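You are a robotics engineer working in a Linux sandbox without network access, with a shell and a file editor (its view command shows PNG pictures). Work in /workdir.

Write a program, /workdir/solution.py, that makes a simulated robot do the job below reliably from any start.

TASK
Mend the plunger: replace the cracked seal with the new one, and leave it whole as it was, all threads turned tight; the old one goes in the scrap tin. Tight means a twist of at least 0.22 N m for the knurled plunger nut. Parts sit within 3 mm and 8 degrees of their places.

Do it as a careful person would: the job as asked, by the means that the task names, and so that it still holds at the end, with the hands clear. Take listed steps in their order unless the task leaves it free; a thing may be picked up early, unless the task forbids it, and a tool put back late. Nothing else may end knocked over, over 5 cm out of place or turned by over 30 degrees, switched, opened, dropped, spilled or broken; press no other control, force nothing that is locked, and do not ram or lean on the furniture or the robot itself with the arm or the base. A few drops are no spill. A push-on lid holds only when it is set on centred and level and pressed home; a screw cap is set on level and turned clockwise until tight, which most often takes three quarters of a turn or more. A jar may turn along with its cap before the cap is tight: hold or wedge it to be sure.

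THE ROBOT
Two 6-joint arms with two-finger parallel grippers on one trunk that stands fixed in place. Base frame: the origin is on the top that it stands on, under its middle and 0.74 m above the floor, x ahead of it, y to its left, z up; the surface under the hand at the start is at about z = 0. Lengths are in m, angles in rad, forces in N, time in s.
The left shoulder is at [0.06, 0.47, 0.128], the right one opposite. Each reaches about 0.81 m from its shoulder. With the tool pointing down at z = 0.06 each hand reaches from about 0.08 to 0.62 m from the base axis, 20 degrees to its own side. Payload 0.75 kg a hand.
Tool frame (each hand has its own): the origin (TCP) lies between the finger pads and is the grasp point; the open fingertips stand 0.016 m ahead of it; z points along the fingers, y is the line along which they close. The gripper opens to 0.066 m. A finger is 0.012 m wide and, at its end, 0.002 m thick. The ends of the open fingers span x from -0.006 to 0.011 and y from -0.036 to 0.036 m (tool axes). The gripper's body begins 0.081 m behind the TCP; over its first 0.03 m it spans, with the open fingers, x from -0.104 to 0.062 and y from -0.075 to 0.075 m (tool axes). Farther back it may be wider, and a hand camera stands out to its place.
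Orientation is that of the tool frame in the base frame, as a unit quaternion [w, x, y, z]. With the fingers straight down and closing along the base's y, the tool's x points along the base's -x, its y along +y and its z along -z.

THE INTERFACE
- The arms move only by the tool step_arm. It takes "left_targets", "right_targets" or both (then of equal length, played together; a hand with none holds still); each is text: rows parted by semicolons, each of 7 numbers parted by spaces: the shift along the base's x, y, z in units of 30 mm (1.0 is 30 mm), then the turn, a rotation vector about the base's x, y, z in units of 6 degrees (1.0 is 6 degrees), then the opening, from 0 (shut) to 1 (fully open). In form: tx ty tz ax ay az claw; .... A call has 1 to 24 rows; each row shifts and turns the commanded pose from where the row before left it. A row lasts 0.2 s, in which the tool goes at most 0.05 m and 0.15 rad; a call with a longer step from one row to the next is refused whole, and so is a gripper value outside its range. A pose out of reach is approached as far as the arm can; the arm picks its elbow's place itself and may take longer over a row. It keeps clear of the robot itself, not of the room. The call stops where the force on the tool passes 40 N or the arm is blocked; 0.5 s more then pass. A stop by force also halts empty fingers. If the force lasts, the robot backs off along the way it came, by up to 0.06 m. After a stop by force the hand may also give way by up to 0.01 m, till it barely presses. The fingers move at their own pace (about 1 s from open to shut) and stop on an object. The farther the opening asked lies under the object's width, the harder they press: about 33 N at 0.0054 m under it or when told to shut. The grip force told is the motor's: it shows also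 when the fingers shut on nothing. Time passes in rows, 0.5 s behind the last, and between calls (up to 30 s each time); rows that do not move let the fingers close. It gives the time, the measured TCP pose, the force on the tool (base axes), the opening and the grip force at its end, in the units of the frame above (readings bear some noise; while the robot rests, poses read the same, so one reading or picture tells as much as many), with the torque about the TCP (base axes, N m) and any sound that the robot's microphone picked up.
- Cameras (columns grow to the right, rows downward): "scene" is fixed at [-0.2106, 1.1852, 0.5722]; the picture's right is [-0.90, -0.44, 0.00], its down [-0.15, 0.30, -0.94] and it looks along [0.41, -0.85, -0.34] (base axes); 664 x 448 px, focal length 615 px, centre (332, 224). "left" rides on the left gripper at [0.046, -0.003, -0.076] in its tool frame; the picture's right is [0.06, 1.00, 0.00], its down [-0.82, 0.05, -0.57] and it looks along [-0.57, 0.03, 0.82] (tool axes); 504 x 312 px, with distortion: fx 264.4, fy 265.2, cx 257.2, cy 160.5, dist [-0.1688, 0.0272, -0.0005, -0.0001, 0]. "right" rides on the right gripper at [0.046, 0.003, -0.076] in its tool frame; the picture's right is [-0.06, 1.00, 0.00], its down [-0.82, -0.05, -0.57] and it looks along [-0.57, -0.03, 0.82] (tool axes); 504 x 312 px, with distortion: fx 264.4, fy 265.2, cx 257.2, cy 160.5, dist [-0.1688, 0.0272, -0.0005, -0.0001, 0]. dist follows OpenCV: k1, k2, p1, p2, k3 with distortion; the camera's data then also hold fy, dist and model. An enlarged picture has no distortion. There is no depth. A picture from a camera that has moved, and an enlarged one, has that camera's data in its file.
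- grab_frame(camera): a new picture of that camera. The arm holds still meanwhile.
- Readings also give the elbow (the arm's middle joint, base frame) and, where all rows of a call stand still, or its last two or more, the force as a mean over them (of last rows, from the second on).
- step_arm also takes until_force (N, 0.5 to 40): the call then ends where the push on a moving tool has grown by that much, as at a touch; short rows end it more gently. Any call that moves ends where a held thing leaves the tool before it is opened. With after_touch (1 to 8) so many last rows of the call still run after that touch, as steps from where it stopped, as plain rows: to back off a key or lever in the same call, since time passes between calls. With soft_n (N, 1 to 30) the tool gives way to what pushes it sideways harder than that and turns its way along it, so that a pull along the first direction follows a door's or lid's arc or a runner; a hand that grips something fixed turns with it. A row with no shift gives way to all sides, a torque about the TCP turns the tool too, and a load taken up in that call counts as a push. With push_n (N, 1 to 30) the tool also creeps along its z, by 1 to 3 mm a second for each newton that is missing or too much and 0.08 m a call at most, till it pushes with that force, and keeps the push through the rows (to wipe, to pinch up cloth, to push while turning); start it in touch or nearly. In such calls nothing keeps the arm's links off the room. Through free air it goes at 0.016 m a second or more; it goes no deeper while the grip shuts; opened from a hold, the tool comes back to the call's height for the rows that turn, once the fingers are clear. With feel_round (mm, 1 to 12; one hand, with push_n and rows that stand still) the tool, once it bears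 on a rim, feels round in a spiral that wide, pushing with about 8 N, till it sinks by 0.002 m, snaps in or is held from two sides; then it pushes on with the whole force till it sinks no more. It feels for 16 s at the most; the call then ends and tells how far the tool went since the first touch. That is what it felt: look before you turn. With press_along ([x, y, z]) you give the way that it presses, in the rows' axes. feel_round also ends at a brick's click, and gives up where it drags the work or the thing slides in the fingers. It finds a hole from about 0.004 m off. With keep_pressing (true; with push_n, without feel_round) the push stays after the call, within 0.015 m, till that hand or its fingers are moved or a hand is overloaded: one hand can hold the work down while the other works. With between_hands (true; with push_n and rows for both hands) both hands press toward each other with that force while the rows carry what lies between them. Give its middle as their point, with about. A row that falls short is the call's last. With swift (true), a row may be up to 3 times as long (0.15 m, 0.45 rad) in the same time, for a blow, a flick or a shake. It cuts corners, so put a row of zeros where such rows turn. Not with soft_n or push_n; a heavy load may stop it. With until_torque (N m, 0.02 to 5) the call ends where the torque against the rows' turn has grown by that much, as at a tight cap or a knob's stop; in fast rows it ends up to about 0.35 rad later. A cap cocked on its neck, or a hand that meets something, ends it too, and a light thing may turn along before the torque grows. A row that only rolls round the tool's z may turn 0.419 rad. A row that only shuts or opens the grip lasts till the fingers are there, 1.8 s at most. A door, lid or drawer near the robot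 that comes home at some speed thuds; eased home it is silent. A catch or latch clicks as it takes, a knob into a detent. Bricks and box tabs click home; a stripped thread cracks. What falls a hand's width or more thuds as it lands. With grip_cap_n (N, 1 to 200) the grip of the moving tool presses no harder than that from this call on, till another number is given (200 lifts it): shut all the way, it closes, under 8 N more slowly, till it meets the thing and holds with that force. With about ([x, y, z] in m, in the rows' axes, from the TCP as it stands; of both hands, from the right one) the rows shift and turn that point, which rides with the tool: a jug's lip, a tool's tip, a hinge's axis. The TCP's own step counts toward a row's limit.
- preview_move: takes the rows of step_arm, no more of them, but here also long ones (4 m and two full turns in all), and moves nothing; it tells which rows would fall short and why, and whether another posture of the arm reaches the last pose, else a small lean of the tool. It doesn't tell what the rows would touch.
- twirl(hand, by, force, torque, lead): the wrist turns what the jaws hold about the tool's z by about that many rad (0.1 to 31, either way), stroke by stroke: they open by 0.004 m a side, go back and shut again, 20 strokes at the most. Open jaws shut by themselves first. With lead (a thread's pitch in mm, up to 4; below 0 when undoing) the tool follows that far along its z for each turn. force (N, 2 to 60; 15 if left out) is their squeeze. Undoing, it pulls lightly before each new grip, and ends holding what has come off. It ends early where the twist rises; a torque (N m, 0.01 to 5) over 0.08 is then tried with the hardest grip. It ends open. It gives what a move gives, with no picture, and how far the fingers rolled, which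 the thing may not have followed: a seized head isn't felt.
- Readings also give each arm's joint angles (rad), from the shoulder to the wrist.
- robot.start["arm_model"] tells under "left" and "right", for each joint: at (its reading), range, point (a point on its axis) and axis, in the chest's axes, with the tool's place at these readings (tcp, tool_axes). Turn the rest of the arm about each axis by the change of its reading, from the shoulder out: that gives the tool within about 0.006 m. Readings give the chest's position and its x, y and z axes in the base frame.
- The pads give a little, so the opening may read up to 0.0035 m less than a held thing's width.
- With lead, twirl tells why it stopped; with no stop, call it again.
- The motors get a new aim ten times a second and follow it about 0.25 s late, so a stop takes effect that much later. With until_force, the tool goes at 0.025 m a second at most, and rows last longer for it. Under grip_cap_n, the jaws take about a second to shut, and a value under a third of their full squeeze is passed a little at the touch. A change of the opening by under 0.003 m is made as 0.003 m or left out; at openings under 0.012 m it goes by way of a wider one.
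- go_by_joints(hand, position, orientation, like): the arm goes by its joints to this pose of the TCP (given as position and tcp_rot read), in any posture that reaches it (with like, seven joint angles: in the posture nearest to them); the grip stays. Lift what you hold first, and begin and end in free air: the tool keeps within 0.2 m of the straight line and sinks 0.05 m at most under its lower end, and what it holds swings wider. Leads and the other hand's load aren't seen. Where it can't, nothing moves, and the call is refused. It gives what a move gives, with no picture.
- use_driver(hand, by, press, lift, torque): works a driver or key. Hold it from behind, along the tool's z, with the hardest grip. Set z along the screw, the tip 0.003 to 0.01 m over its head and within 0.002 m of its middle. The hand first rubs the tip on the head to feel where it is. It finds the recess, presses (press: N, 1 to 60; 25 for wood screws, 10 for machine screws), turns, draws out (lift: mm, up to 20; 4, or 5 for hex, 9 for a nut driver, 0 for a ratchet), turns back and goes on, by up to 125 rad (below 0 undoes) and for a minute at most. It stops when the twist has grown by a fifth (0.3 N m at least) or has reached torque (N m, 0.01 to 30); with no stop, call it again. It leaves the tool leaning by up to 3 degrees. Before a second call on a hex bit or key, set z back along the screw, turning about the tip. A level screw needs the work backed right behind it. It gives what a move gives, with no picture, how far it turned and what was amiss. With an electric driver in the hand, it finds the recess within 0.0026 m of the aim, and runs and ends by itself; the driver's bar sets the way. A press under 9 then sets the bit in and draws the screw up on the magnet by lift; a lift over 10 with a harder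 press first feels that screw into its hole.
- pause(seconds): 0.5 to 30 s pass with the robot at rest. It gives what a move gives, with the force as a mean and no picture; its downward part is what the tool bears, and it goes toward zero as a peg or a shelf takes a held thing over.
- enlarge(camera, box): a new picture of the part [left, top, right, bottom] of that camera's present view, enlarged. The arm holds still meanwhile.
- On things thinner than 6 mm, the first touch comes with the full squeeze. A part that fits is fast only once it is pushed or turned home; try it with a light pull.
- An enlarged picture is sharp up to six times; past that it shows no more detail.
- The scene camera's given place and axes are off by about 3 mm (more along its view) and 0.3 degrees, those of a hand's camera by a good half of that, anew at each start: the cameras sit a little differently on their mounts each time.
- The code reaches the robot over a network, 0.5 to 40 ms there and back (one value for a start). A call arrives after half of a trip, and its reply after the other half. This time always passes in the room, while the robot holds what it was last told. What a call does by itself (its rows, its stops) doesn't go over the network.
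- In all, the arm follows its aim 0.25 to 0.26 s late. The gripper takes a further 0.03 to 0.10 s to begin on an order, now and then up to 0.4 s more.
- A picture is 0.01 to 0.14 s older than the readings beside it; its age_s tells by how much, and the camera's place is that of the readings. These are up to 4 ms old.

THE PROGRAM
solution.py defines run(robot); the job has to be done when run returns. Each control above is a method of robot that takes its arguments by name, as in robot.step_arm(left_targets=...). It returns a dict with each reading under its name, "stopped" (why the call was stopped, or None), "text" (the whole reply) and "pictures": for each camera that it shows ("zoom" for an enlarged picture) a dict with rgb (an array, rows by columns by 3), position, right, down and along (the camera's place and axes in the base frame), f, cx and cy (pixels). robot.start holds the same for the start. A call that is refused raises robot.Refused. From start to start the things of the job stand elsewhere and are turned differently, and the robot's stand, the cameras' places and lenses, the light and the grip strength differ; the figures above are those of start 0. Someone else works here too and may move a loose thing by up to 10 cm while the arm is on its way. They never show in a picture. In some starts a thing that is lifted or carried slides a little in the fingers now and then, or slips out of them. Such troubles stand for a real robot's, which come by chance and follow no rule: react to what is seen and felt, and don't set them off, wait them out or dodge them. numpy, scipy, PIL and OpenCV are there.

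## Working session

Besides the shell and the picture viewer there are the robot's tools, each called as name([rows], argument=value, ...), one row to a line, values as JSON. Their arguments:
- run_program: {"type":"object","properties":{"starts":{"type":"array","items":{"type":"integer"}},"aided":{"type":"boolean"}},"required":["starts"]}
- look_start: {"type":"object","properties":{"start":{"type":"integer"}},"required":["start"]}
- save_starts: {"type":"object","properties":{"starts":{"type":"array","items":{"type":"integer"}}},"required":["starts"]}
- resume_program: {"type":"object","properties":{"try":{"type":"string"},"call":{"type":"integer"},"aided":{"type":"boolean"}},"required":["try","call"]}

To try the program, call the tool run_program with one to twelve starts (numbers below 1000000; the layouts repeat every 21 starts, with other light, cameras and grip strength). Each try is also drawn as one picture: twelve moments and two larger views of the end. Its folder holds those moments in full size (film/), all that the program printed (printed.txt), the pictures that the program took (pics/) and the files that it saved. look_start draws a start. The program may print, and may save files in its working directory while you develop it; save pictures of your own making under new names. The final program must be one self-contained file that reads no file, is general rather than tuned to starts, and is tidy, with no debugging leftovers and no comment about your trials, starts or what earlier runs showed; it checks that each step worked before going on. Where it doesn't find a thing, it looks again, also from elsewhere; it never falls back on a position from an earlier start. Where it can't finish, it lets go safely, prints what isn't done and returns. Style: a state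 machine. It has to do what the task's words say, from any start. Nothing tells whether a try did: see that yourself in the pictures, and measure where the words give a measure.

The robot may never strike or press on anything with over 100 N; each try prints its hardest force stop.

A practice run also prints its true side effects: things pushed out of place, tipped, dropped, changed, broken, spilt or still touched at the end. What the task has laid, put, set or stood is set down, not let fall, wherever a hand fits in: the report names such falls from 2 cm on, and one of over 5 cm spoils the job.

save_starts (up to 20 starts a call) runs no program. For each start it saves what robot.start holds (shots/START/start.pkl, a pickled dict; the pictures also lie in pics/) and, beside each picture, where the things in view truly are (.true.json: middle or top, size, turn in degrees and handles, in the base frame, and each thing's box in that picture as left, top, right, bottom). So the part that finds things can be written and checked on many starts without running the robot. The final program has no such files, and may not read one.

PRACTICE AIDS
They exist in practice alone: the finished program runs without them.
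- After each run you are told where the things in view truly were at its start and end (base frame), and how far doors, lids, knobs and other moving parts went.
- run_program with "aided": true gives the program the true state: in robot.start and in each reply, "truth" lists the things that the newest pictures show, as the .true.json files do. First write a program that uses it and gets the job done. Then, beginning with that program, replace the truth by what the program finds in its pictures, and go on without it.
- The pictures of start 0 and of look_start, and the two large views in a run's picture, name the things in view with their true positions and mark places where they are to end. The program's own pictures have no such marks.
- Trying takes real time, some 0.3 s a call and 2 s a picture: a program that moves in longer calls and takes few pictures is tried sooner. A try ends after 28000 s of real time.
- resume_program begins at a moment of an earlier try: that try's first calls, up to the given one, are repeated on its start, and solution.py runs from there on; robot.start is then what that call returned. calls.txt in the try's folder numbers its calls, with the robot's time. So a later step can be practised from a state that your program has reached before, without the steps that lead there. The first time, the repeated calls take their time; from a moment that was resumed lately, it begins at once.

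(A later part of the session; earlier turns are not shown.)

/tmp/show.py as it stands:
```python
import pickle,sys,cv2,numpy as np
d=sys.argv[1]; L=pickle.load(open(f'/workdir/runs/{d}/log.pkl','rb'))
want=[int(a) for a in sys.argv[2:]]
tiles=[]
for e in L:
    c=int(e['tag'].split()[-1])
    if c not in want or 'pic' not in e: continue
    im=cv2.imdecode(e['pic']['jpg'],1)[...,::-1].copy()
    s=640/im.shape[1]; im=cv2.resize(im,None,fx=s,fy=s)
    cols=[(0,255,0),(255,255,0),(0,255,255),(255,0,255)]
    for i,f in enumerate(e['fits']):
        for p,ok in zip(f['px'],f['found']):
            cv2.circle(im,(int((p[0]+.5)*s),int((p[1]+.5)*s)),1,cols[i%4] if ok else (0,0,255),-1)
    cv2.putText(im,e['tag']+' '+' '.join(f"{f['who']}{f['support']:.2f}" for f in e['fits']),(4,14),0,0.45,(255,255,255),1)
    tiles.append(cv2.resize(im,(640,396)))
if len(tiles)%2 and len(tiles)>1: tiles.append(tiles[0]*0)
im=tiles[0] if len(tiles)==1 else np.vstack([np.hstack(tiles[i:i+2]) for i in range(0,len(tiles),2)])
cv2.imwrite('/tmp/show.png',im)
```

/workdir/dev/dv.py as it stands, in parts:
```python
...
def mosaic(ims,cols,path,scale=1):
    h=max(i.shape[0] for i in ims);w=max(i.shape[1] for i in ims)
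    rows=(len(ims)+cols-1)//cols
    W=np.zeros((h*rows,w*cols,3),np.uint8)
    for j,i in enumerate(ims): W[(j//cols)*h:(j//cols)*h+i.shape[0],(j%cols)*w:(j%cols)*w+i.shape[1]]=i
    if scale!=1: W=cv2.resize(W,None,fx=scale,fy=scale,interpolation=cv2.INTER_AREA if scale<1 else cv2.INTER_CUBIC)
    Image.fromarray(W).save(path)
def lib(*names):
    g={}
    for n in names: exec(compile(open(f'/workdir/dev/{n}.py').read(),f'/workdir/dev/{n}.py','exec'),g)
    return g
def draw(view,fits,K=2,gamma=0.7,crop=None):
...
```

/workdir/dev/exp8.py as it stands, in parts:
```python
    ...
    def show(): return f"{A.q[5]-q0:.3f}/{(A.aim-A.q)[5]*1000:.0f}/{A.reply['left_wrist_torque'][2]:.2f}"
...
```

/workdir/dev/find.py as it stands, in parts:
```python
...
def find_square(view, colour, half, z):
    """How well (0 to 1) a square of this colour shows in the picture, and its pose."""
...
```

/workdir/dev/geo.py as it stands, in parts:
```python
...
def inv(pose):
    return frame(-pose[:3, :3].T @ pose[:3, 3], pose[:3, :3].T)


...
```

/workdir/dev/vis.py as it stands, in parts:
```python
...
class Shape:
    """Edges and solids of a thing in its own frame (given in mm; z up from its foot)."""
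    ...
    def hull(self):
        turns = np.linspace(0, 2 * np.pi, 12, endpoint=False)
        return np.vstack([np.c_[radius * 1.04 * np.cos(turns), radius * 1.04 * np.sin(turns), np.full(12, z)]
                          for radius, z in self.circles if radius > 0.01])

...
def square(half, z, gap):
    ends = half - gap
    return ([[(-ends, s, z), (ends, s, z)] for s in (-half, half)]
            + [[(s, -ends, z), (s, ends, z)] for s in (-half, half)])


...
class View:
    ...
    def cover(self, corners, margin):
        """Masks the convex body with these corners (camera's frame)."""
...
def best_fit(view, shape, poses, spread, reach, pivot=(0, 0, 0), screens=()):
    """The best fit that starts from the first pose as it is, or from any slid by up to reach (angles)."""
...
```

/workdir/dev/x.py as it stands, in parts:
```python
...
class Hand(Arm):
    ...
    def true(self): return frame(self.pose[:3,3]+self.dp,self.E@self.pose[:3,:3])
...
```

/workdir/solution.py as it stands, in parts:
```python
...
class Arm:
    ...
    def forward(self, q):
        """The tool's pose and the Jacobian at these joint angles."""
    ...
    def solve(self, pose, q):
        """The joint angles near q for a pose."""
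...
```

View /tmp/show.png

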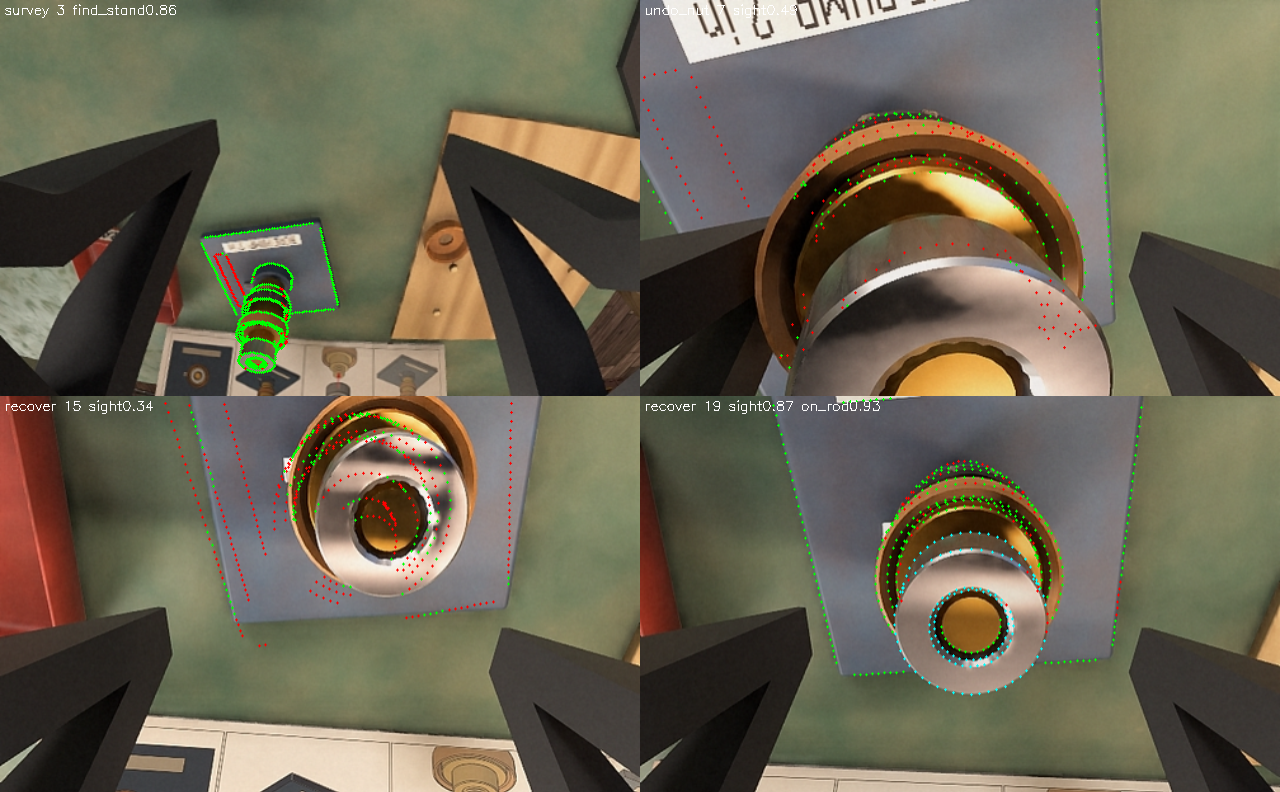

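```bash
cd /workdir; python3 - <<'EOF'
import pickle,numpy as np
np.set_printoptions(precision=3,suppress=True)
L=pickle.load(open('runs/012_start13/log.pkl','rb'))
for e in L[:6]:
    print(e['tag'],e['pose'][:3,3],e['q'],e['place'][:3,2])
L=pickle.load(open('runs/012_start12/log.pkl','rb'))
for e in L[:4]:
    print(e['tag'],e['pose'][:3,3],e['q'],e['place'][:3,2])
s=pickle.load(open('runs/012_start13/start.pkl','rb'))
print(s['arm_model']['left']['range'])
EOF
sed -n 160,306p runs/012_start13/out.txt | cut -c1-170
```

```text
survey 3 [0.142 0.097 0.228] [1.353 0.099 1.449 0.002 1.628 1.353] [-0.009  0.033 -0.999]
survey 5 [0.262 0.42  0.201] [ 0.295 -0.475  2.119 -0.052  1.538  0.291] [-0.001  0.001 -1.   ]
undo_nut 7 [0.388 0.055 0.087] [ 0.922  1.044  0.358 -0.059  2.023  0.897] [-0.14   0.197 -0.97 ]
recover 15 [0.396 0.044 0.164] [ 0.922  0.812  0.518 -0.052  1.852  0.911] [ 0.     0.002 -1.   ]
recover 17 [0.278 0.191 0.211] [ 0.937 -0.002  1.634 -0.052  1.538  0.028] [ 0.007 -0.009 -1.   ]
recover 19 [0.377 0.054 0.156] [ 0.939  0.688  0.775 -0.054  1.738  0.929] [-0.014  0.013 -1.   ]
survey 3 [0.142 0.101 0.24 ] [ 1.354  0.066  1.45  -0.002  1.628  1.356] [ 0.002  0.003 -1.   ]
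survey 5 [0.26  0.421 0.202] [ 0.23  -0.515  2.142  0.012  1.504  0.225] [ 0.006 -0.004 -1.   ]
undo_nut 7 [0.381 0.133 0.167] [0.808 0.367 1.271 0.003 1.489 0.813] [ 0.012 -0.002 -1.   ]
undo_nut 9 [0.384 0.125 0.155] [0.817 0.417 1.229 0.003 1.504 0.815] [-0.007  0.013 -1.   ]
[[-3.05433, 3.05433], [-1.81514, 1.22173], [0.0, 0.0], [0.03491, 3.10669], [-3.05433, 3.05433], [-1.8326, 2.19911], [-3.05433, 3.05433]]
[240 271s]    take follower [ 1.6  0.  29.9] 0.027 32.5
[242 272s]    hold [ 2.4  0.2 29.1] [ 0.2 -0.2] s0.95/122 gap 0.027
[242 272s] THREAD_ON follower
[244 275s]    hold [ 2.5  0.3 29. ] [ 0.  -0.2] s0.95/122 gap 0.027
[244 275s]    sight True s0.82/236 [375.4  53.9] rise 2.8 [ 3.3 -2.2  0. ] foot [  0.2   1.2 149.9]  stand[370, 51, 65] llower[370, 52, 160]
[251 280s]    settle [-2.   1.1 -2.6] -> [-0.1  0.3 -0.1] True 6
[252 280s]    hold [ 2.5  0.2 29. ] [ 0.3 -0.2] s0.95/122 gap 0.027
[252 280s]    sight True s0.82/236 [375.4  54.3] rise 2.8 [ 3.4 -2.2  0. ] foot [  0.1  -1.  133.6]  stand[370, 51, 65] llower[370, 50, 144]
[259 286s]    settle [0.  0.9 0.4] -> [-0.  -1.   1.6] False 7
[260 286s]    hold [ 2.5  0.2 29.2] [ 0.1 -0.2] s0.94/120 gap 0.0267
[260 286s]    sight True s0.83/234 [375.3  54.2] rise 2.1 [ 3.3 -2.1  0. ] foot [ -0.6   1.7 131.7]  stand[370, 51, 65] llower[369, 52, 142]t1
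[262 287s]    settle [ 0.2 -1.2  2.3] -> [-0.5 -0.  -0.9] True 2
[263 287s]    hold [ 2.5  0.2 29.1] [ 0.2 -0.2] s0.95/120 gap 0.0267
[263 287s]    sight True s0.81/236 [375.1  54.2] rise 2.9 [ 3.4 -2.2  0. ] foot [  0.3  -0.2 135.8]  stand[370, 51, 65] llower[370, 50, 146]
[264 289s]    slip_over True [  1.    0.2 123.8] [  4.1 -16.8   8.6  -4.4  -4.4   0. ]
[265 290s]    release follower [376.1  54.5  92.4] lead [ 0.2 31.3  2.   2.  -4.2  0. ]
[269 293s]    sight True s0.85/346 [375.5  53.9] rise 2.3 [ 3.5 -2.2  0.1]  stand[370, 51, 65]
[269 293s]    on_rod follower [ 0.2 -0.2 92.9] s0.91/121
[269 293s] LIFT_OFF follower
[272 295s]    sight True s0.84/346 [375.5  54.1] rise 2.2 [ 3.5 -2.1  0.1]  stand[370, 51, 65]
[272 295s]    on_rod follower [ 0.2 -0.2 93. ] s0.93/120
[276 298s]    settle [-0.5  0.8 -4.9] -> [ 0.3  0.1 -0.8] True 3
[277 299s]    take follower [ 2.6 -0.  31.2] 0.0267 33.1
[278 301s] THREAD_ON follower
[280 302s]    hold [ 2.8  0.1 32.4] [-0.4  0.2] s0.96/125 gap 0.0267
[280 302s]    sight True s0.83/236 [375.3  53.8] rise 2.3 [ 3.5 -2.   0.1] foot [ -0.4   0.7 144.2]  stand[370, 51, 65] llower[369, 51, 155]
[284 305s]    settle [-1.7  0.2  1.5] -> [-0.2 -0.3 -1. ] True 3
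[285 305s]    hold [ 2.8  0.1 32.5] [-0.4  0.1] s0.97/125 gap 0.0267
[285 305s]    sight True s0.83/237 [375.3  54.2] rise 2.6 [ 3.4 -2.1  0. ] foot [  0.2  -0.  135.4]  stand[370, 51, 65] llower[370, 51, 146]t1
[286 306s]    slip_over True [ -0.7   0.  123.4] [ -3.3 -18.6   9.8   4.4  -9.3  -2. ]
[287 308s]    release follower [375.1  54.5  93.1] lead [ -2.2 -17.5  18.4   3.  -18.2   4.7]
[291 311s]    sight True s0.86/350 [375.5  53.9] rise 1.6 [ 3.5 -2.1  0.1]  stand[370, 51, 65]
[291 311s]    on_rod follower [-0.1 -0.5 92.8] s0.93/116
[291 311s] LIFT_OFF follower
[294 312s]    sight True s0.84/339 [375.5  54. ] rise 2.2 [ 3.5 -2.1  0.1]  stand[370, 51, 65]
[294 312s]    on_rod follower [-0.2 -0.5 92.8] s0.91/115
[298 316s]    settle [-1.5  0.9 -2.9] -> [-0.6  0.4 -0.7] True 3
[299 317s]    take follower [ 3.6 -0.  31.3] 0.0267 33.2
[300 319s] THREAD_ON follower
[302 320s]    hold [ 3.8  0.2 32.2] [-0.7 -0.2] s0.95/125 gap 0.0267
[302 320s]    sight True s0.86/234 [374.7  54.2] rise 2.7 [ 3.6 -2.1  0.1] foot [  1.2  -0.2 142.4]  stand[370, 51, 65] llower[371, 50, 153]t1
[309 325s]    settle [-1.8 -0.7 -1.4] -> [0.4 0.2 0.3] True 6
[310 325s]    hold [ 3.8  0.3 32.2] [-0.8 -0.2] s0.96/125 gap 0.0267
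[310 325s]    sight True s0.85/234 [375.5  54.3] rise 2.5 [ 3.5 -2.1  0.1] foot [ -0.8  -0.3 133.5]  stand[370, 51, 65] llower[369, 50, 144]
[311 326s]    slip_over True [ -1.    0.4 119.5] [ -3.5 -18.6  -5.1   2.9   2.2  -2. ]
[312 328s]    release follower [374.8  55.   91.7] lead [-0.2 -8.6  3.8  2.9 -3.6 -2. ]
[316 330s]    sight True s0.87/356 [375.5  54. ] rise 2.3 [ 3.4 -2.1  0. ]  stand[370, 51, 65]
[316 330s]    on_rod follower [-0.4  0.1 92.6] s0.91/102
[316 330s] LIFT_OFF follower
[319 332s]    sight True s0.84/348 [375.1  54.1] rise 2.2 [ 3.6 -2.   0.1]  stand[370, 51, 65]
[319 332s]    on_rod follower [ 0.1  0.2 91.8] s0.94/99
[322 335s]    settle [-0.5 -1.4  1.3] -> [-0.3  0.4  0.9] True 2
[323 336s]    take follower [ 2.6  0.  30.5] 0.0267 32.8
[324 338s] THREAD_ON follower
[326 338s]    hold [ 2.7  0.2 30.6] [-0.3 -0.3] s0.95/121 gap 0.0267
[326 338s]    sight True s0.80/235 [375.8  53.8] rise 2.0 [ 3.5 -2.1  0.1] foot [ -1.2   1.5 141.8]  stand[370, 51, 65] llower[369, 52, 153]t1
[328 340s]    settle [-0.9  1.  -0.8] -> [0.  0.1 0.7] True 1
[329 340s]    hold [ 2.7  0.3 30.6] [-0.2 -0.3] s0.96/121 gap 0.0267
[329 340s]    sight True s0.80/235 [375.3  53.9] rise 2.8 [ 3.5 -2.2  0.1] foot [  0.2  -0.3 134. ]  stand[370, 51, 65] llower[370, 50, 144]
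[330 342s]    slip_over True [ -0.4   0.8 121.9] [ -2.2 -19.8   5.9   5.4  -8.7  -0. ]
[331 343s]    release follower [374.8  55.   92.1] lead [ -2.2 -13.   11.1   3.9 -11.   -2. ]
[335 346s]    sight True s0.85/349 [375.6  53.5] rise 2.2 [ 3.4 -2.1  0.1]  stand[370, 51, 65]
[335 346s]    on_rod follower [-0.2  0.4 92. ] s0.90/100
[335 346s] FETCH nut
[338 349s]    confirm nut True [204.8  90.9  -0.9] s0.88/164 er nut[196, 86, 8] mb nut[146, 104, -379]
[340 351s]    settle [ 0.3 -0.  -1.8] -> [ 0.2 -0.5  0. ] True 1
[341 352s]    take nut [ 2.5 -0.  17.4] 0.0324 32.8
[343 354s]    hold [ 3.5  0.1 15.1] [-0. -0.] s0.99/132 gap 0.0324
[343 354s] THREAD_ON nut
[345 356s]    hold [ 3.7  0.2 14.8] [-0.2 -0. ] s0.99/132 gap 0.0324
[345 356s]    sight True s0.79/321 [376.1  53.5] rise 2.1 [ 3.4 -2.2  0. ] foot [ -0.6   0.2 149.8]  stand[370, 51, 65] er nut[369, 51, 156]
[352 362s]    settle [-1.6  0.6  0.7] -> [ 0.   0.1 -1.2] True 6
[353 362s]    hold [ 3.7  0.1 14.8] [-0.3  0. ] s0.98/132 gap 0.0324
[353 362s]    sight True s0.79/306 [375.6  54.4] rise 2.3 [ 3.4 -2.3  0. ] foot [  0.4  -1.  135.5]  stand[370, 51, 65] er nut[370, 49, 142]t1
[358 366s]    settle [-0.4  0.8 -1.5] -> [-0.4  0.  -0.2] True 5
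[359 366s]    hold [ 3.7  0.1 14.9] [-0.2 -0. ] s0.95/132 gap 0.0324
[359 366s]    sight True s0.77/306 [375.1  54.2] rise 3.0 [ 3.5 -2.1  0.1] foot [  1.2   0.1 134.9]  stand[370, 51, 65] er nut[370, 51, 141]
[362 368s]    settle [-1.2 -0.1 -0.9] -> [-0.2  0.1  0.4] True 3
[363 368s]    hold [ 3.7  0.1 14.8] [-0.3 -0. ] s0.96/132 gap 0.0324
[363 368s]    sight True s0.79/293 [375.6  54.1] rise 2.5 [ 3.4 -2.3  0. ] foot [ -0.4   0.1 132.9]  stand[370, 51, 65] er nut[369, 50, 139]
[364 370s]    roll 2.79 T -0.02 [378.5  56.1 145.8]
[365 370s]    hold [ 3.7  0.2 14.9] [-0.3 -0.1] s0.97/132 gap 0.0324
[365 370s]    sight True s0.80/348 [375.6  53.1] rise 0.9 [ 3.3 -2.6  0. ] foot [  3.3  -1.  129.3]  stand[370, 51, 65] er nut[373, 49, 137]t1
[371 374s]    settle [-3.3  1.   2.7] -> [ 0.3 -0.1 -0.7] True 6
[373 380s]    roll -2.78 T 0.0 [373.5  56.1 140.2]
[374 380s]    hold [ 3.5  0.1 14.6] [-1.1 -0.2] s0.92/130 gap 0.0324
[374 380s]    sight True s0.84/329 [376.2  53.4] rise 1.4 [ 3.1 -2.4  0. ] foot [ -0.3   0.3 126.2]  stand[370, 51, 65] er nut[370, 51, 133]
[374 380s]    start_nut True [ -0.3   0.3 126.2]
[374 380s]    release nut [376.   53.7 126.2] lead [ -2.8  19.5   9.7   2.  -11.3 -12.2]
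[375 381s] TIGHTEN nut
[378 385s]    sight True s0.85/381 [375.8  53. ] rise 1.1 [ 3.3 -2.8  0. ]  stand[370, 51, 65]
[378 385s]    on_rod nut [ -0.4   0.6 125.8] s0.96/147
[379 386s]    settle [ 2.1 -1.7  2.5] -> [-0.1 -0.6 -0.6] True 1
[380 387s]    take nut [ 0.5  0.  15.5] 0.033 33.2
[382 391s]    roll -2.78 T 0.09 [375.7  54.5 140.4]
[382 391s]    release nut [376.4  54.  124.9] lead [ -2.2  -7.6   1.1   0.5   1.6 -17.2]
[386 396s]    sight True s0.85/378 [375.6  53.3] rise 1.5 [ 3.3 -2.6  0. ]  stand[370, 51, 65]
[386 396s]    on_rod nut [ -0.3   0.6 123.9] s0.92/147
[390 399s]    settle [ 0.4 -1.  -4.2] -> [-0.6  0.1  0.5] True 4
[391 401s]    take nut [-0.9  0.  13.5] 0.0327 33.2
[393 406s]    roll -2.79 T 0.08 [377.3  53.2 136. ]
[393 406s]    release nut [376.6  53.6 122.5] lead [  1.8 -12.7  -4.8   1.    9.5 -10.2]
[397 411s]    sight True s0.83/398 [375.7  52.9] rise 1.3 [ 3.3 -2.7  0. ]  stand[370, 51, 65]
[397 411s]    on_rod nut [ -0.3   0.6 122. ] s0.93/148
[399 413s]    settle [-1.1  1.1 -1.7] -> [0.4 0.3 0.9] True 2
[400 414s]    take nut [ 2.   0.  11.5] 0.033 33.0
[402 418s]    roll -2.78 T 0.04 [375.2  54.7 131.3]
[402 418s]    release nut [376.8  53.7 119.8] lead [  1.2  14.1   3.9   5.   -0.3 -14.2]
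[406 423s]    sight True s0.81/378 [376.1  53.4] rise 0.8 [ 3.3 -2.8  0. ]  stand[370, 51, 65]
[406 423s]    on_rod nut [ -0.4   0.7 120.1] s0.95/148
[410 426s]    settle [ 0.4 -0.2  4.5] -> [-0.1 -0.8  0.2] True 3
[411 427s]    take nut [ 0.8  0.  12.9] 0.033 32.9
[413 431s]    roll -2.78 T 0.07 [375.7  54.6 131.5]
[413 431s]    release nut [376.4  54.2 118.6] lead [ -2.8  15.1   6.    2.9  -4.4 -14.2]
[417 436s]    sight True s0.82/396 [375.6  53.1] rise 1.2 [ 3.2 -2.8  0. ]  stand[370, 51, 65]
[417 436s]    on_rod nut [ -0.4   0.7 118.7] s0.92/148
[418 438s]    settle [-0.7  0.3  1.9] -> [ 0.1 -0.8  0.4] True 1
[419 439s]    take nut [ 1.9  0.  15. ] 0.0321 33.1
[421 443s]    roll -2.79 T 0.06 [374.8  55.  132. ]
[421 443s]    release nut [376.4  53.9 117. ] lead [-0.8 -9.5 -2.1  2.7  2.6 -7.2]
[425 448s]    sight True s0.83/390 [375.5  53.3] rise 1.4 [ 3.3 -2.6  0. ]  stand[370, 51, 65]
[425 448s]    on_rod nut [ -0.4   0.6 116.7] s0.92/147
[429 451s]    settle [ 0.9 -0.6 -3.8] -> [-0.7 -0.1  0.3] True 4
[430 452s]    take nut [-1.   0.  15.1] 0.0327 32.7
[432 458s]   !! ['stopped in row 22 (left hand): the torque grew by the amount asked; the commanded pose is now the measured one']
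[432 458s]    roll -1.78 T -0.17 [381.3  57.2 130.9]
[432 458s]    release nut [380.6  56.6 115.7] lead [ 2.9 34.6 -5.2 -1.5  3.   3.8]
[436 461s]    sight True s0.84/345 [375.4  53.9] rise 0.8 [ 3.3 -2.3  0. ]  stand[369, 50, 65]
[436 461s]    on_rod nut [ -0.1   0.2 115.7] s0.93/148
[444 467s]    settle [ 2.5 -1.4 -8. ] -> [-0.1 -0.  -3.2] False 7
[445 468s]    take nut [ 1.  -0.  17.2] 0.033 32.9
[447 470s]    roll 0.77 T 0.36 [376.6  54.3 132.7]
[448 471s]    roll 0.73 T 0.33 [376.9  54.  132.9]
[449 471s]    roll 0.67 T 0.26 [376.5  53.9 133.1]
[450 472s]    roll 0.63 T 0.15 [376.9  53.8 133. ]
[451 473s]    roll 0.58 T 0.09 [376.7  53.7 133.1]
[452 474s]    roll 0.55 T 0.29 [376.6  53.7 133.2]
[453 474s]    roll 0.51 T 0.37 [376.4  53.7 133.2]
[454 475s]    roll 0.47 T 0.48 [376.4  53.7 133.3]
[455 476s]    roll 0.43 T 0.57 [376.4  53.8 133.2]
[456 477s]    roll 0.43 T -0.31 [376.4  53.7 133.3]
[456 477s]    pull_tight True
[456 477s]    release nut [375.6  54.  116.1] lead [-0.8 -3.6 -7.2  4.   9.8 25.8]
[460 480s]    sight True s0.87/344 [375.5  53.2] rise 1.7 [ 3.4 -2.3  0. ]  stand[369, 50, 65]
[460 480s]    on_rod nut [ -0.2   0.3 116.3] s0.93/147
[460 480s] SETBACK Setback('the nut is not down on the follower')
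[460 480s] RECOVER nut
```

```bash
cd /workdir; python3 /tmp/show.py 012_start12 382 384 386 388; grep -A12 PUT_IN_TIN runs/012_start7/out.txt | cut -c1-150; grep -c . runs/012_start7/out.txt; grep "start_nut\|slip_over\|pull_t\|roll.*T 0.[2-9]" runs/012_start7/out.txt
```

```text
[403 443s] PUT_IN_TIN cracked seal
[405 445s]    hold [ 2.6 -0.3 21.3] [-2.3  0. ] s0.84/218 gap 0.0483
[407 447s]    hold [ 2.5 -0.4 21.4] [-2.3 -0. ] s0.87/219 gap 0.0483
[409 448s]    hold [ 2.6 -0.3 21.3] [-2.7  0. ] s0.85/218 gap 0.0483
[411 451s]    hold [ 2.5 -0.4 21.4] [-2.3  0.1] s0.86/218 gap 0.0483
[411 451s]    find_tin [ 358. -106.    0.] ap tin[350, -104, 18]
[413 455s]    release cracked seal [ 358.6 -105.8    4.2] lead [-0.2 26.7  5.  -2.  -7.2  4.5]
[416 457s]    confirm cracked seal True [ 359.1 -105.2    5.1] s0.88/267 seal[409, 85, 64] seal[409, 85, 94] d seal[362, -111, 12]
[416 457s] FINISH cracked seal
252
[177 208s]    slip_over True [  0.5   0.3 121.3] [ 2.7 30.6 -1.2  1.   2.4  1. ]
[210 239s]    slip_over True [  0.6  -0.2 120.7] [ 1.1 22.3  8.8  0.6 -5.9 -1.2]
[235 262s]    slip_over True [  0.8   0.2 120.4] [  5.7 -21.6   1.2  -6.4   0.6   6.1]
[268 290s]    slip_over True [  1.2   0.6 122.6] [ 0.2 18.4 10.9 -0.7 -6.9  1.3]
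[301 324s]    start_nut True [  0.5  -0.8 125.4]
[376 418s]    roll 0.79 T 0.2 [405.7  75.  132.3]
[379 420s]    roll 0.65 T 0.25 [405.8  74.7 132.6]
[380 421s]    roll 0.61 T 0.3 [405.6  74.7 132.6]
[381 422s]    roll 0.57 T 0.38 [405.6  74.6 132.6]
[382 423s]    roll 0.53 T 0.41 [405.6  74.6 132.6]
[383 423s]    roll 0.49 T 0.53 [405.5  74.5 132.7]
[384 424s]    pull_tight True
```

View /tmp/show.png

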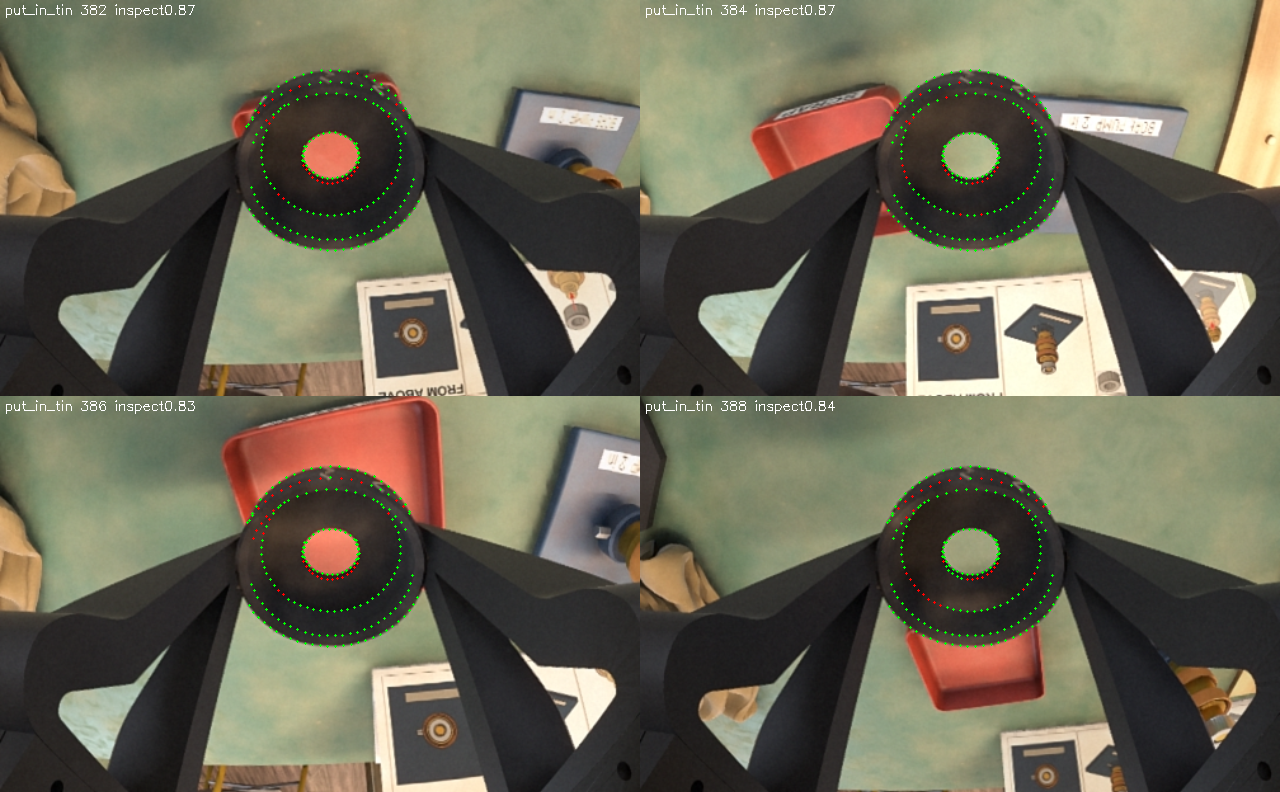

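```bash
cd /workdir; cat dev/dv.py | head -40; python3 - <<'EOF'
import pickle,numpy as np,runpy
np.set_printoptions(precision=3,suppress=True)
G=runpy.run_path('/workdir/solution.py')
class R: pass
r=R(); r.start=pickle.load(open('runs/012_start13/start.pkl','rb'))
a=G['Arm'](r,'left'); fr,fd=G['frame'],G['fingers_down']
print(a.points[0])
for reach in (0.46,0.50,0.52,0.54,0.55,0.56,0.58,0.60,0.62):
    row=[]
    for z in (0.02,0.07,0.1,0.14,0.16,0.18,0.2,0.22):
        p=a.points[0]*[1,1,0]+np.array([0.6,-0.8,0])*reach+[0,0,z]
        q=a.solve(fr(p,fd()),np.array([.9,.5,1.,0,1.5,.9]))
        e=np.linalg.norm(a.forward(q)[0][:3,3]-p)
        row.append(f"{q[2]:.2f}/{q[1]:.2f}" if e<1e-4 else '  --     ')
    print(reach,*row)
EOF
```

```text
import numpy as np, cv2, json, pickle
from PIL import Image
from scipy.spatial.transform import Rotation as Rot
np.set_printoptions(precision=2,suppress=True,linewidth=200)
def loadpic(base):
    d=json.load(open(base+'.json')); d['rgb']=np.array(Image.open(base+'.png').convert('RGB'))
    for k in ['position','right','down','along']: d[k]=np.array(d[k])
    return d
def proj(d,P):
    R=np.stack([d['right'],d['down'],d['along']],1)
    Q=(np.atleast_2d(P)-d['position'])@R
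    return Q[:,:2]/Q[:,2:]*[d['f'],d.get('fy',d['f'])]+[d['cx'],d['cy']]
def mosaic(ims,cols,path,scale=1):
    h=max(i.shape[0] for i in ims);w=max(i.shape[1] for i in ims)
    rows=(len(ims)+cols-1)//cols
    W=np.zeros((h*rows,w*cols,3),np.uint8)
    for j,i in enumerate(ims): W[(j//cols)*h:(j//cols)*h+i.shape[0],(j%cols)*w:(j%cols)*w+i.shape[1]]=i
    if scale!=1: W=cv2.resize(W,None,fx=scale,fy=scale,interpolation=cv2.INTER_AREA if scale<1 else cv2.INTER_CUBIC)
    Image.fromarray(W).save(path)
def lib(*names):
    g={}
    for n in names: exec(compile(open(f'/workdir/dev/{n}.py').read(),f'/workdir/dev/{n}.py','exec'),g)
    return g
def draw(view,fits,K=2,gamma=0.7,crop=None):
    im=(255*(view.rgb/255.)**gamma).astype(np.uint8).copy()
    im[view.free==0]=im[view.free==0]//2+np.array([0,0,60],np.uint8)
    im=cv2.resize(im,None,fx=K,fy=K,interpolation=cv2.INTER_CUBIC)
    for f in fits:
        if not hasattr(f,'marks'): continue
        for p,ok in zip(f.marks[0],f.found):
            q=(p+0.5)*K-0.5
            cv2.circle(im,(int(round(q[0]*16)),int(round(q[1]*16))),16,(0,255,0) if ok else (255,0,0),-1,cv2.LINE_AA,4)
    if crop: im=im[crop[1]*K:crop[3]*K,crop[0]*K:crop[2]*K]
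    return im
def toolpose(r,h='left'):
    w=r[h+'_tcp_rot']; T=np.eye(4); T[:3,:3]=Rot.from_quat([*w[1:],w[0]]).as_matrix(); T[:3,3]=r[h+'_position']; return T
[0.1 0.5 0.1]
0.46 1.57/0.50 1.50/0.43 1.45/0.40 1.36/0.37 1.31/0.36 1.25/0.36 1.18/0.36 1.10/0.36
0.5 1.35/0.62 1.28/0.56 1.22/0.54 1.12/0.52 1.05/0.52 0.98/0.52 0.90/0.53 0.80/0.55
0.52 1.22/0.69 1.14/0.64 1.08/0.62 0.97/0.61 0.89/0.61 0.81/0.62 0.70/0.64 0.55/0.69
0.54 1.08/0.77 0.99/0.72 0.92/0.71 0.78/0.71 0.69/0.73 0.56/0.76 0.33/0.84   --     
0.55 1.00/0.81 0.91/0.77 0.82/0.76 0.66/0.78 0.54/0.80 0.31/0.89   --        --     
0.56 0.91/0.86 0.81/0.82 0.71/0.82 0.50/0.86   --        --        --        --     
0.58 0.69/0.97 0.54/0.97 0.31/1.03   --        --        --        --        --     
0.6   --        --        --        --        --        --        --        --     
0.62   --        --        --        --        --        --        --        --     
```

```bash
cd /workdir/dev; cat >> dv.py <<'EOF'
def rebuild(G,e):
    p=dict(e['pic']); p['rgb']=cv2.imdecode(p.pop('jpg'),1)
    v=G['View'](p); v.eye=e['place']@G['inv'](e['mount'])
    for s in (-1,1): v.cover(G['apply'](e['mount'],G['finger_hull'](e['gap'],s)),0.008*v.focal[0])
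    if e['load']:
        sh={'nut':'NUT','spacer':'SPACER','follower':'FOLLOWER'}.get(e['load'],'SEAL')
        v.cover(G['apply'](e['mount']@e['hold'],G[sh].hull()),0.01*v.focal[0])
    return v
EOF
cat > /tmp/t.py <<'EOF'
import sys; sys.path.insert(0,'/workdir/dev')
from dv import *
G=lib('geo','vis','find'); globals().update({k:v for k,v in G.items() if not k.startswith('__')})
TIN=Shape(lines=square(64,34.5,14))
ims=[]
for d in ('012_start12','012_start7'):
    L=pickle.load(open(f'/workdir/runs/{d}/log.pkl','rb'))
    for e in L:
        if e['hand']!='right': continue
        v=rebuild(G,e)
        sc,sq=find_square(v,'red',0.065,0.02)
        f=best_fit(v,TIN,[inv(v.eye)@sq],[.02,.02,.002,.01,.01,.15],(.15,.15))
        t=[t['centre'] for t in e['truth'] if 'tin' in t['name'] and 'centre' in t]
        print(e['tag'],round(sc,2),sq[:2,3]*1000,(v.eye@f.pose)[:3,3]*1000,round(f.support,2),f.count,f.doubt[:2]*1000,t)
        ims.append(cv2.resize(draw(v,[f],K=1),(504,312)))
mosaic(ims,4,'/tmp/show.png',0.75)
EOF
python3 /tmp/t.py; python3 - <<'EOF'
import json,glob
for s in range(21):
    out={}
    for f in glob.glob(f'/workdir/shots/{s}/**/*.true.json',recursive=True):
        J=json.load(open(f)); J=J if isinstance(J,list) else J.get('things',J)
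        for t in J:
            if 'seal' in t['name'] and 'centre' in t: out[(t['name'],round(t['centre'][2],3),t.get('tilt'))]=1
    print(s,sorted(out))
EOF
```

```text
fetch 373 0.64 [373. -94.] [364.8  -98.87   1.72] 0.99 100 [0.56 0.33] [[0.353, -0.104, 0.018]]
fetch 376 0.03 [64. 14.] [66.39 13.86  0.  ] 0.03 40 [19.99  0.62] [[0.353, -0.104, 0.018]]
fetch 380 0.03 [ 58. -10.] [ 58. -10.   0.] 0.0 7 [20. 20.] [[0.353, -0.104, 0.018]]
put_in_tin 382 0.06 [ 358. -133.] [ 348.04 -120.55   -7.53] 0.32 34 [ 2.42 19.87] [[0.353, -0.104, 0.018]]
put_in_tin 384 0.32 [ 361. -106.] [355.55 -97.35  -4.03] 0.89 56 [0.76 1.9 ] [[0.353, -0.104, 0.018]]
put_in_tin 386 0.39 [352. -94.] [352.13 -99.26   1.13] 0.99 77 [0.43 0.36] [[0.353, -0.104, 0.018]]
put_in_tin 388 0.68 [373. -91.] [355.36 -89.16  -0.2 ] 1.0 117 [1.63 0.39] [[0.353, -0.104, 0.018]]
put_in_tin 393 0.47 [367. -97.] [359.72 -99.89  -4.79] 0.86 65 [0.65 0.33] [[0.354, -0.108, 0.018]]
fetch 391 0.83 [352. -85.] [346.68 -91.23  -1.43] 0.96 133 [0.44 0.31] [[0.35, -0.104, 0.018]]
fetch 394 0.04 [328. -25.] [328. -25.   0.] 0.0 0 [20. 20.] [[0.35, -0.104, 0.018]]
fetch 396 0.04 [ 283. -106.] [284.03 -96.68   0.59] 0.42 12 [19.93  2.54] [[0.35, -0.104, 0.018]]
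fetch 403 0.03 [97. -7.] [97. -7.  0.] 0.0 3 [20. 20.] [[0.35, -0.104, 0.018]]
put_in_tin 405 0.07 [ 343. -124.] [ 338.05 -122.89   -0.03] 0.39 44 [0.71 2.38] [[0.35, -0.104, 0.018]]
put_in_tin 407 0.37 [ 343. -109.] [ 338.34 -101.29   -2.46] 0.92 62 [0.55 1.42] [[0.35, -0.104, 0.018]]
put_in_tin 409 0.31 [346. -97.] [343.92 -99.57   1.3 ] 0.97 71 [0.46 0.43] [[0.35, -0.104, 0.018]]
put_in_tin 411 0.71 [ 358. -106.] [ 340.92 -104.56   -0.18] 0.98 118 [1.42 0.49] [[0.35, -0.104, 0.018]]
put_in_tin 416 0.53 [ 364. -103.] [367.74 -93.94   1.35] 0.85 41 [0.41 0.14] [[0.35, -0.103, 0.018]]
0 [('cracked seal', 0.064, 0), ('seal', 0.017, 0), ('seal', 0.094, 0)]
1 [('cracked seal', 0.064, 0), ('seal', 0.017, 0), ('seal', 0.094, 0)]
2 [('cracked seal', 0.064, 0), ('seal', 0.017, 0), ('seal', 0.094, 0)]
3 [('cracked seal', 0.064, 0), ('seal', 0.017, 0), ('seal', 0.094, 0)]
4 [('cracked seal', 0.064, 0), ('seal', 0.017, 0), ('seal', 0.094, 0)]
5 [('cracked seal', 0.064, 0), ('seal', 0.017, 0), ('seal', 0.094, 0)]
6 [('cracked seal', 0.064, 0), ('seal', 0.017, 0), ('seal', 0.094, 0)]
7 [('cracked seal', 0.064, 0), ('seal', 0.017, 0), ('seal', 0.094, 0)]
8 [('cracked seal', 0.064, 0), ('seal', 0.017, 0), ('seal', 0.094, 0)]
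9 [('cracked seal', 0.064, 0), ('seal', 0.017, 0), ('seal', 0.094, 0)]
10 [('cracked seal', 0.064, 0), ('seal', 0.017, 0), ('seal', 0.094, 0)]
11 [('cracked seal', 0.064, 0), ('seal', 0.017, 0), ('seal', 0.094, 0)]
12 [('cracked seal', 0.064, 0), ('seal', 0.017, 0), ('seal', 0.094, 0)]
13 [('cracked seal', 0.064, 0), ('seal', 0.017, 0), ('seal', 0.094, 0)]
14 [('cracked seal', 0.064, 0), ('seal', 0.017, 0), ('seal', 0.094, 0)]
15 [('cracked seal', 0.064, 0), ('seal', 0.017, 0), ('seal', 0.094, 0)]
16 [('cracked seal', 0.064, 0), ('seal', 0.017, 0), ('seal', 0.094, 0)]
17 [('cracked seal', 0.064, 0), ('seal', 0.017, 0), ('seal', 0.094, 0)]
18 [('cracked seal', 0.064, 0), ('seal', 0.017, 0), ('seal', 0.094, 0)]
19 [('cracked seal', 0.064, 0), ('seal', 0.017, 0), ('seal', 0.094, 0)]
20 [('cracked seal', 0.064, 0), ('seal', 0.017, 0), ('seal', 0.094, 0)]
```

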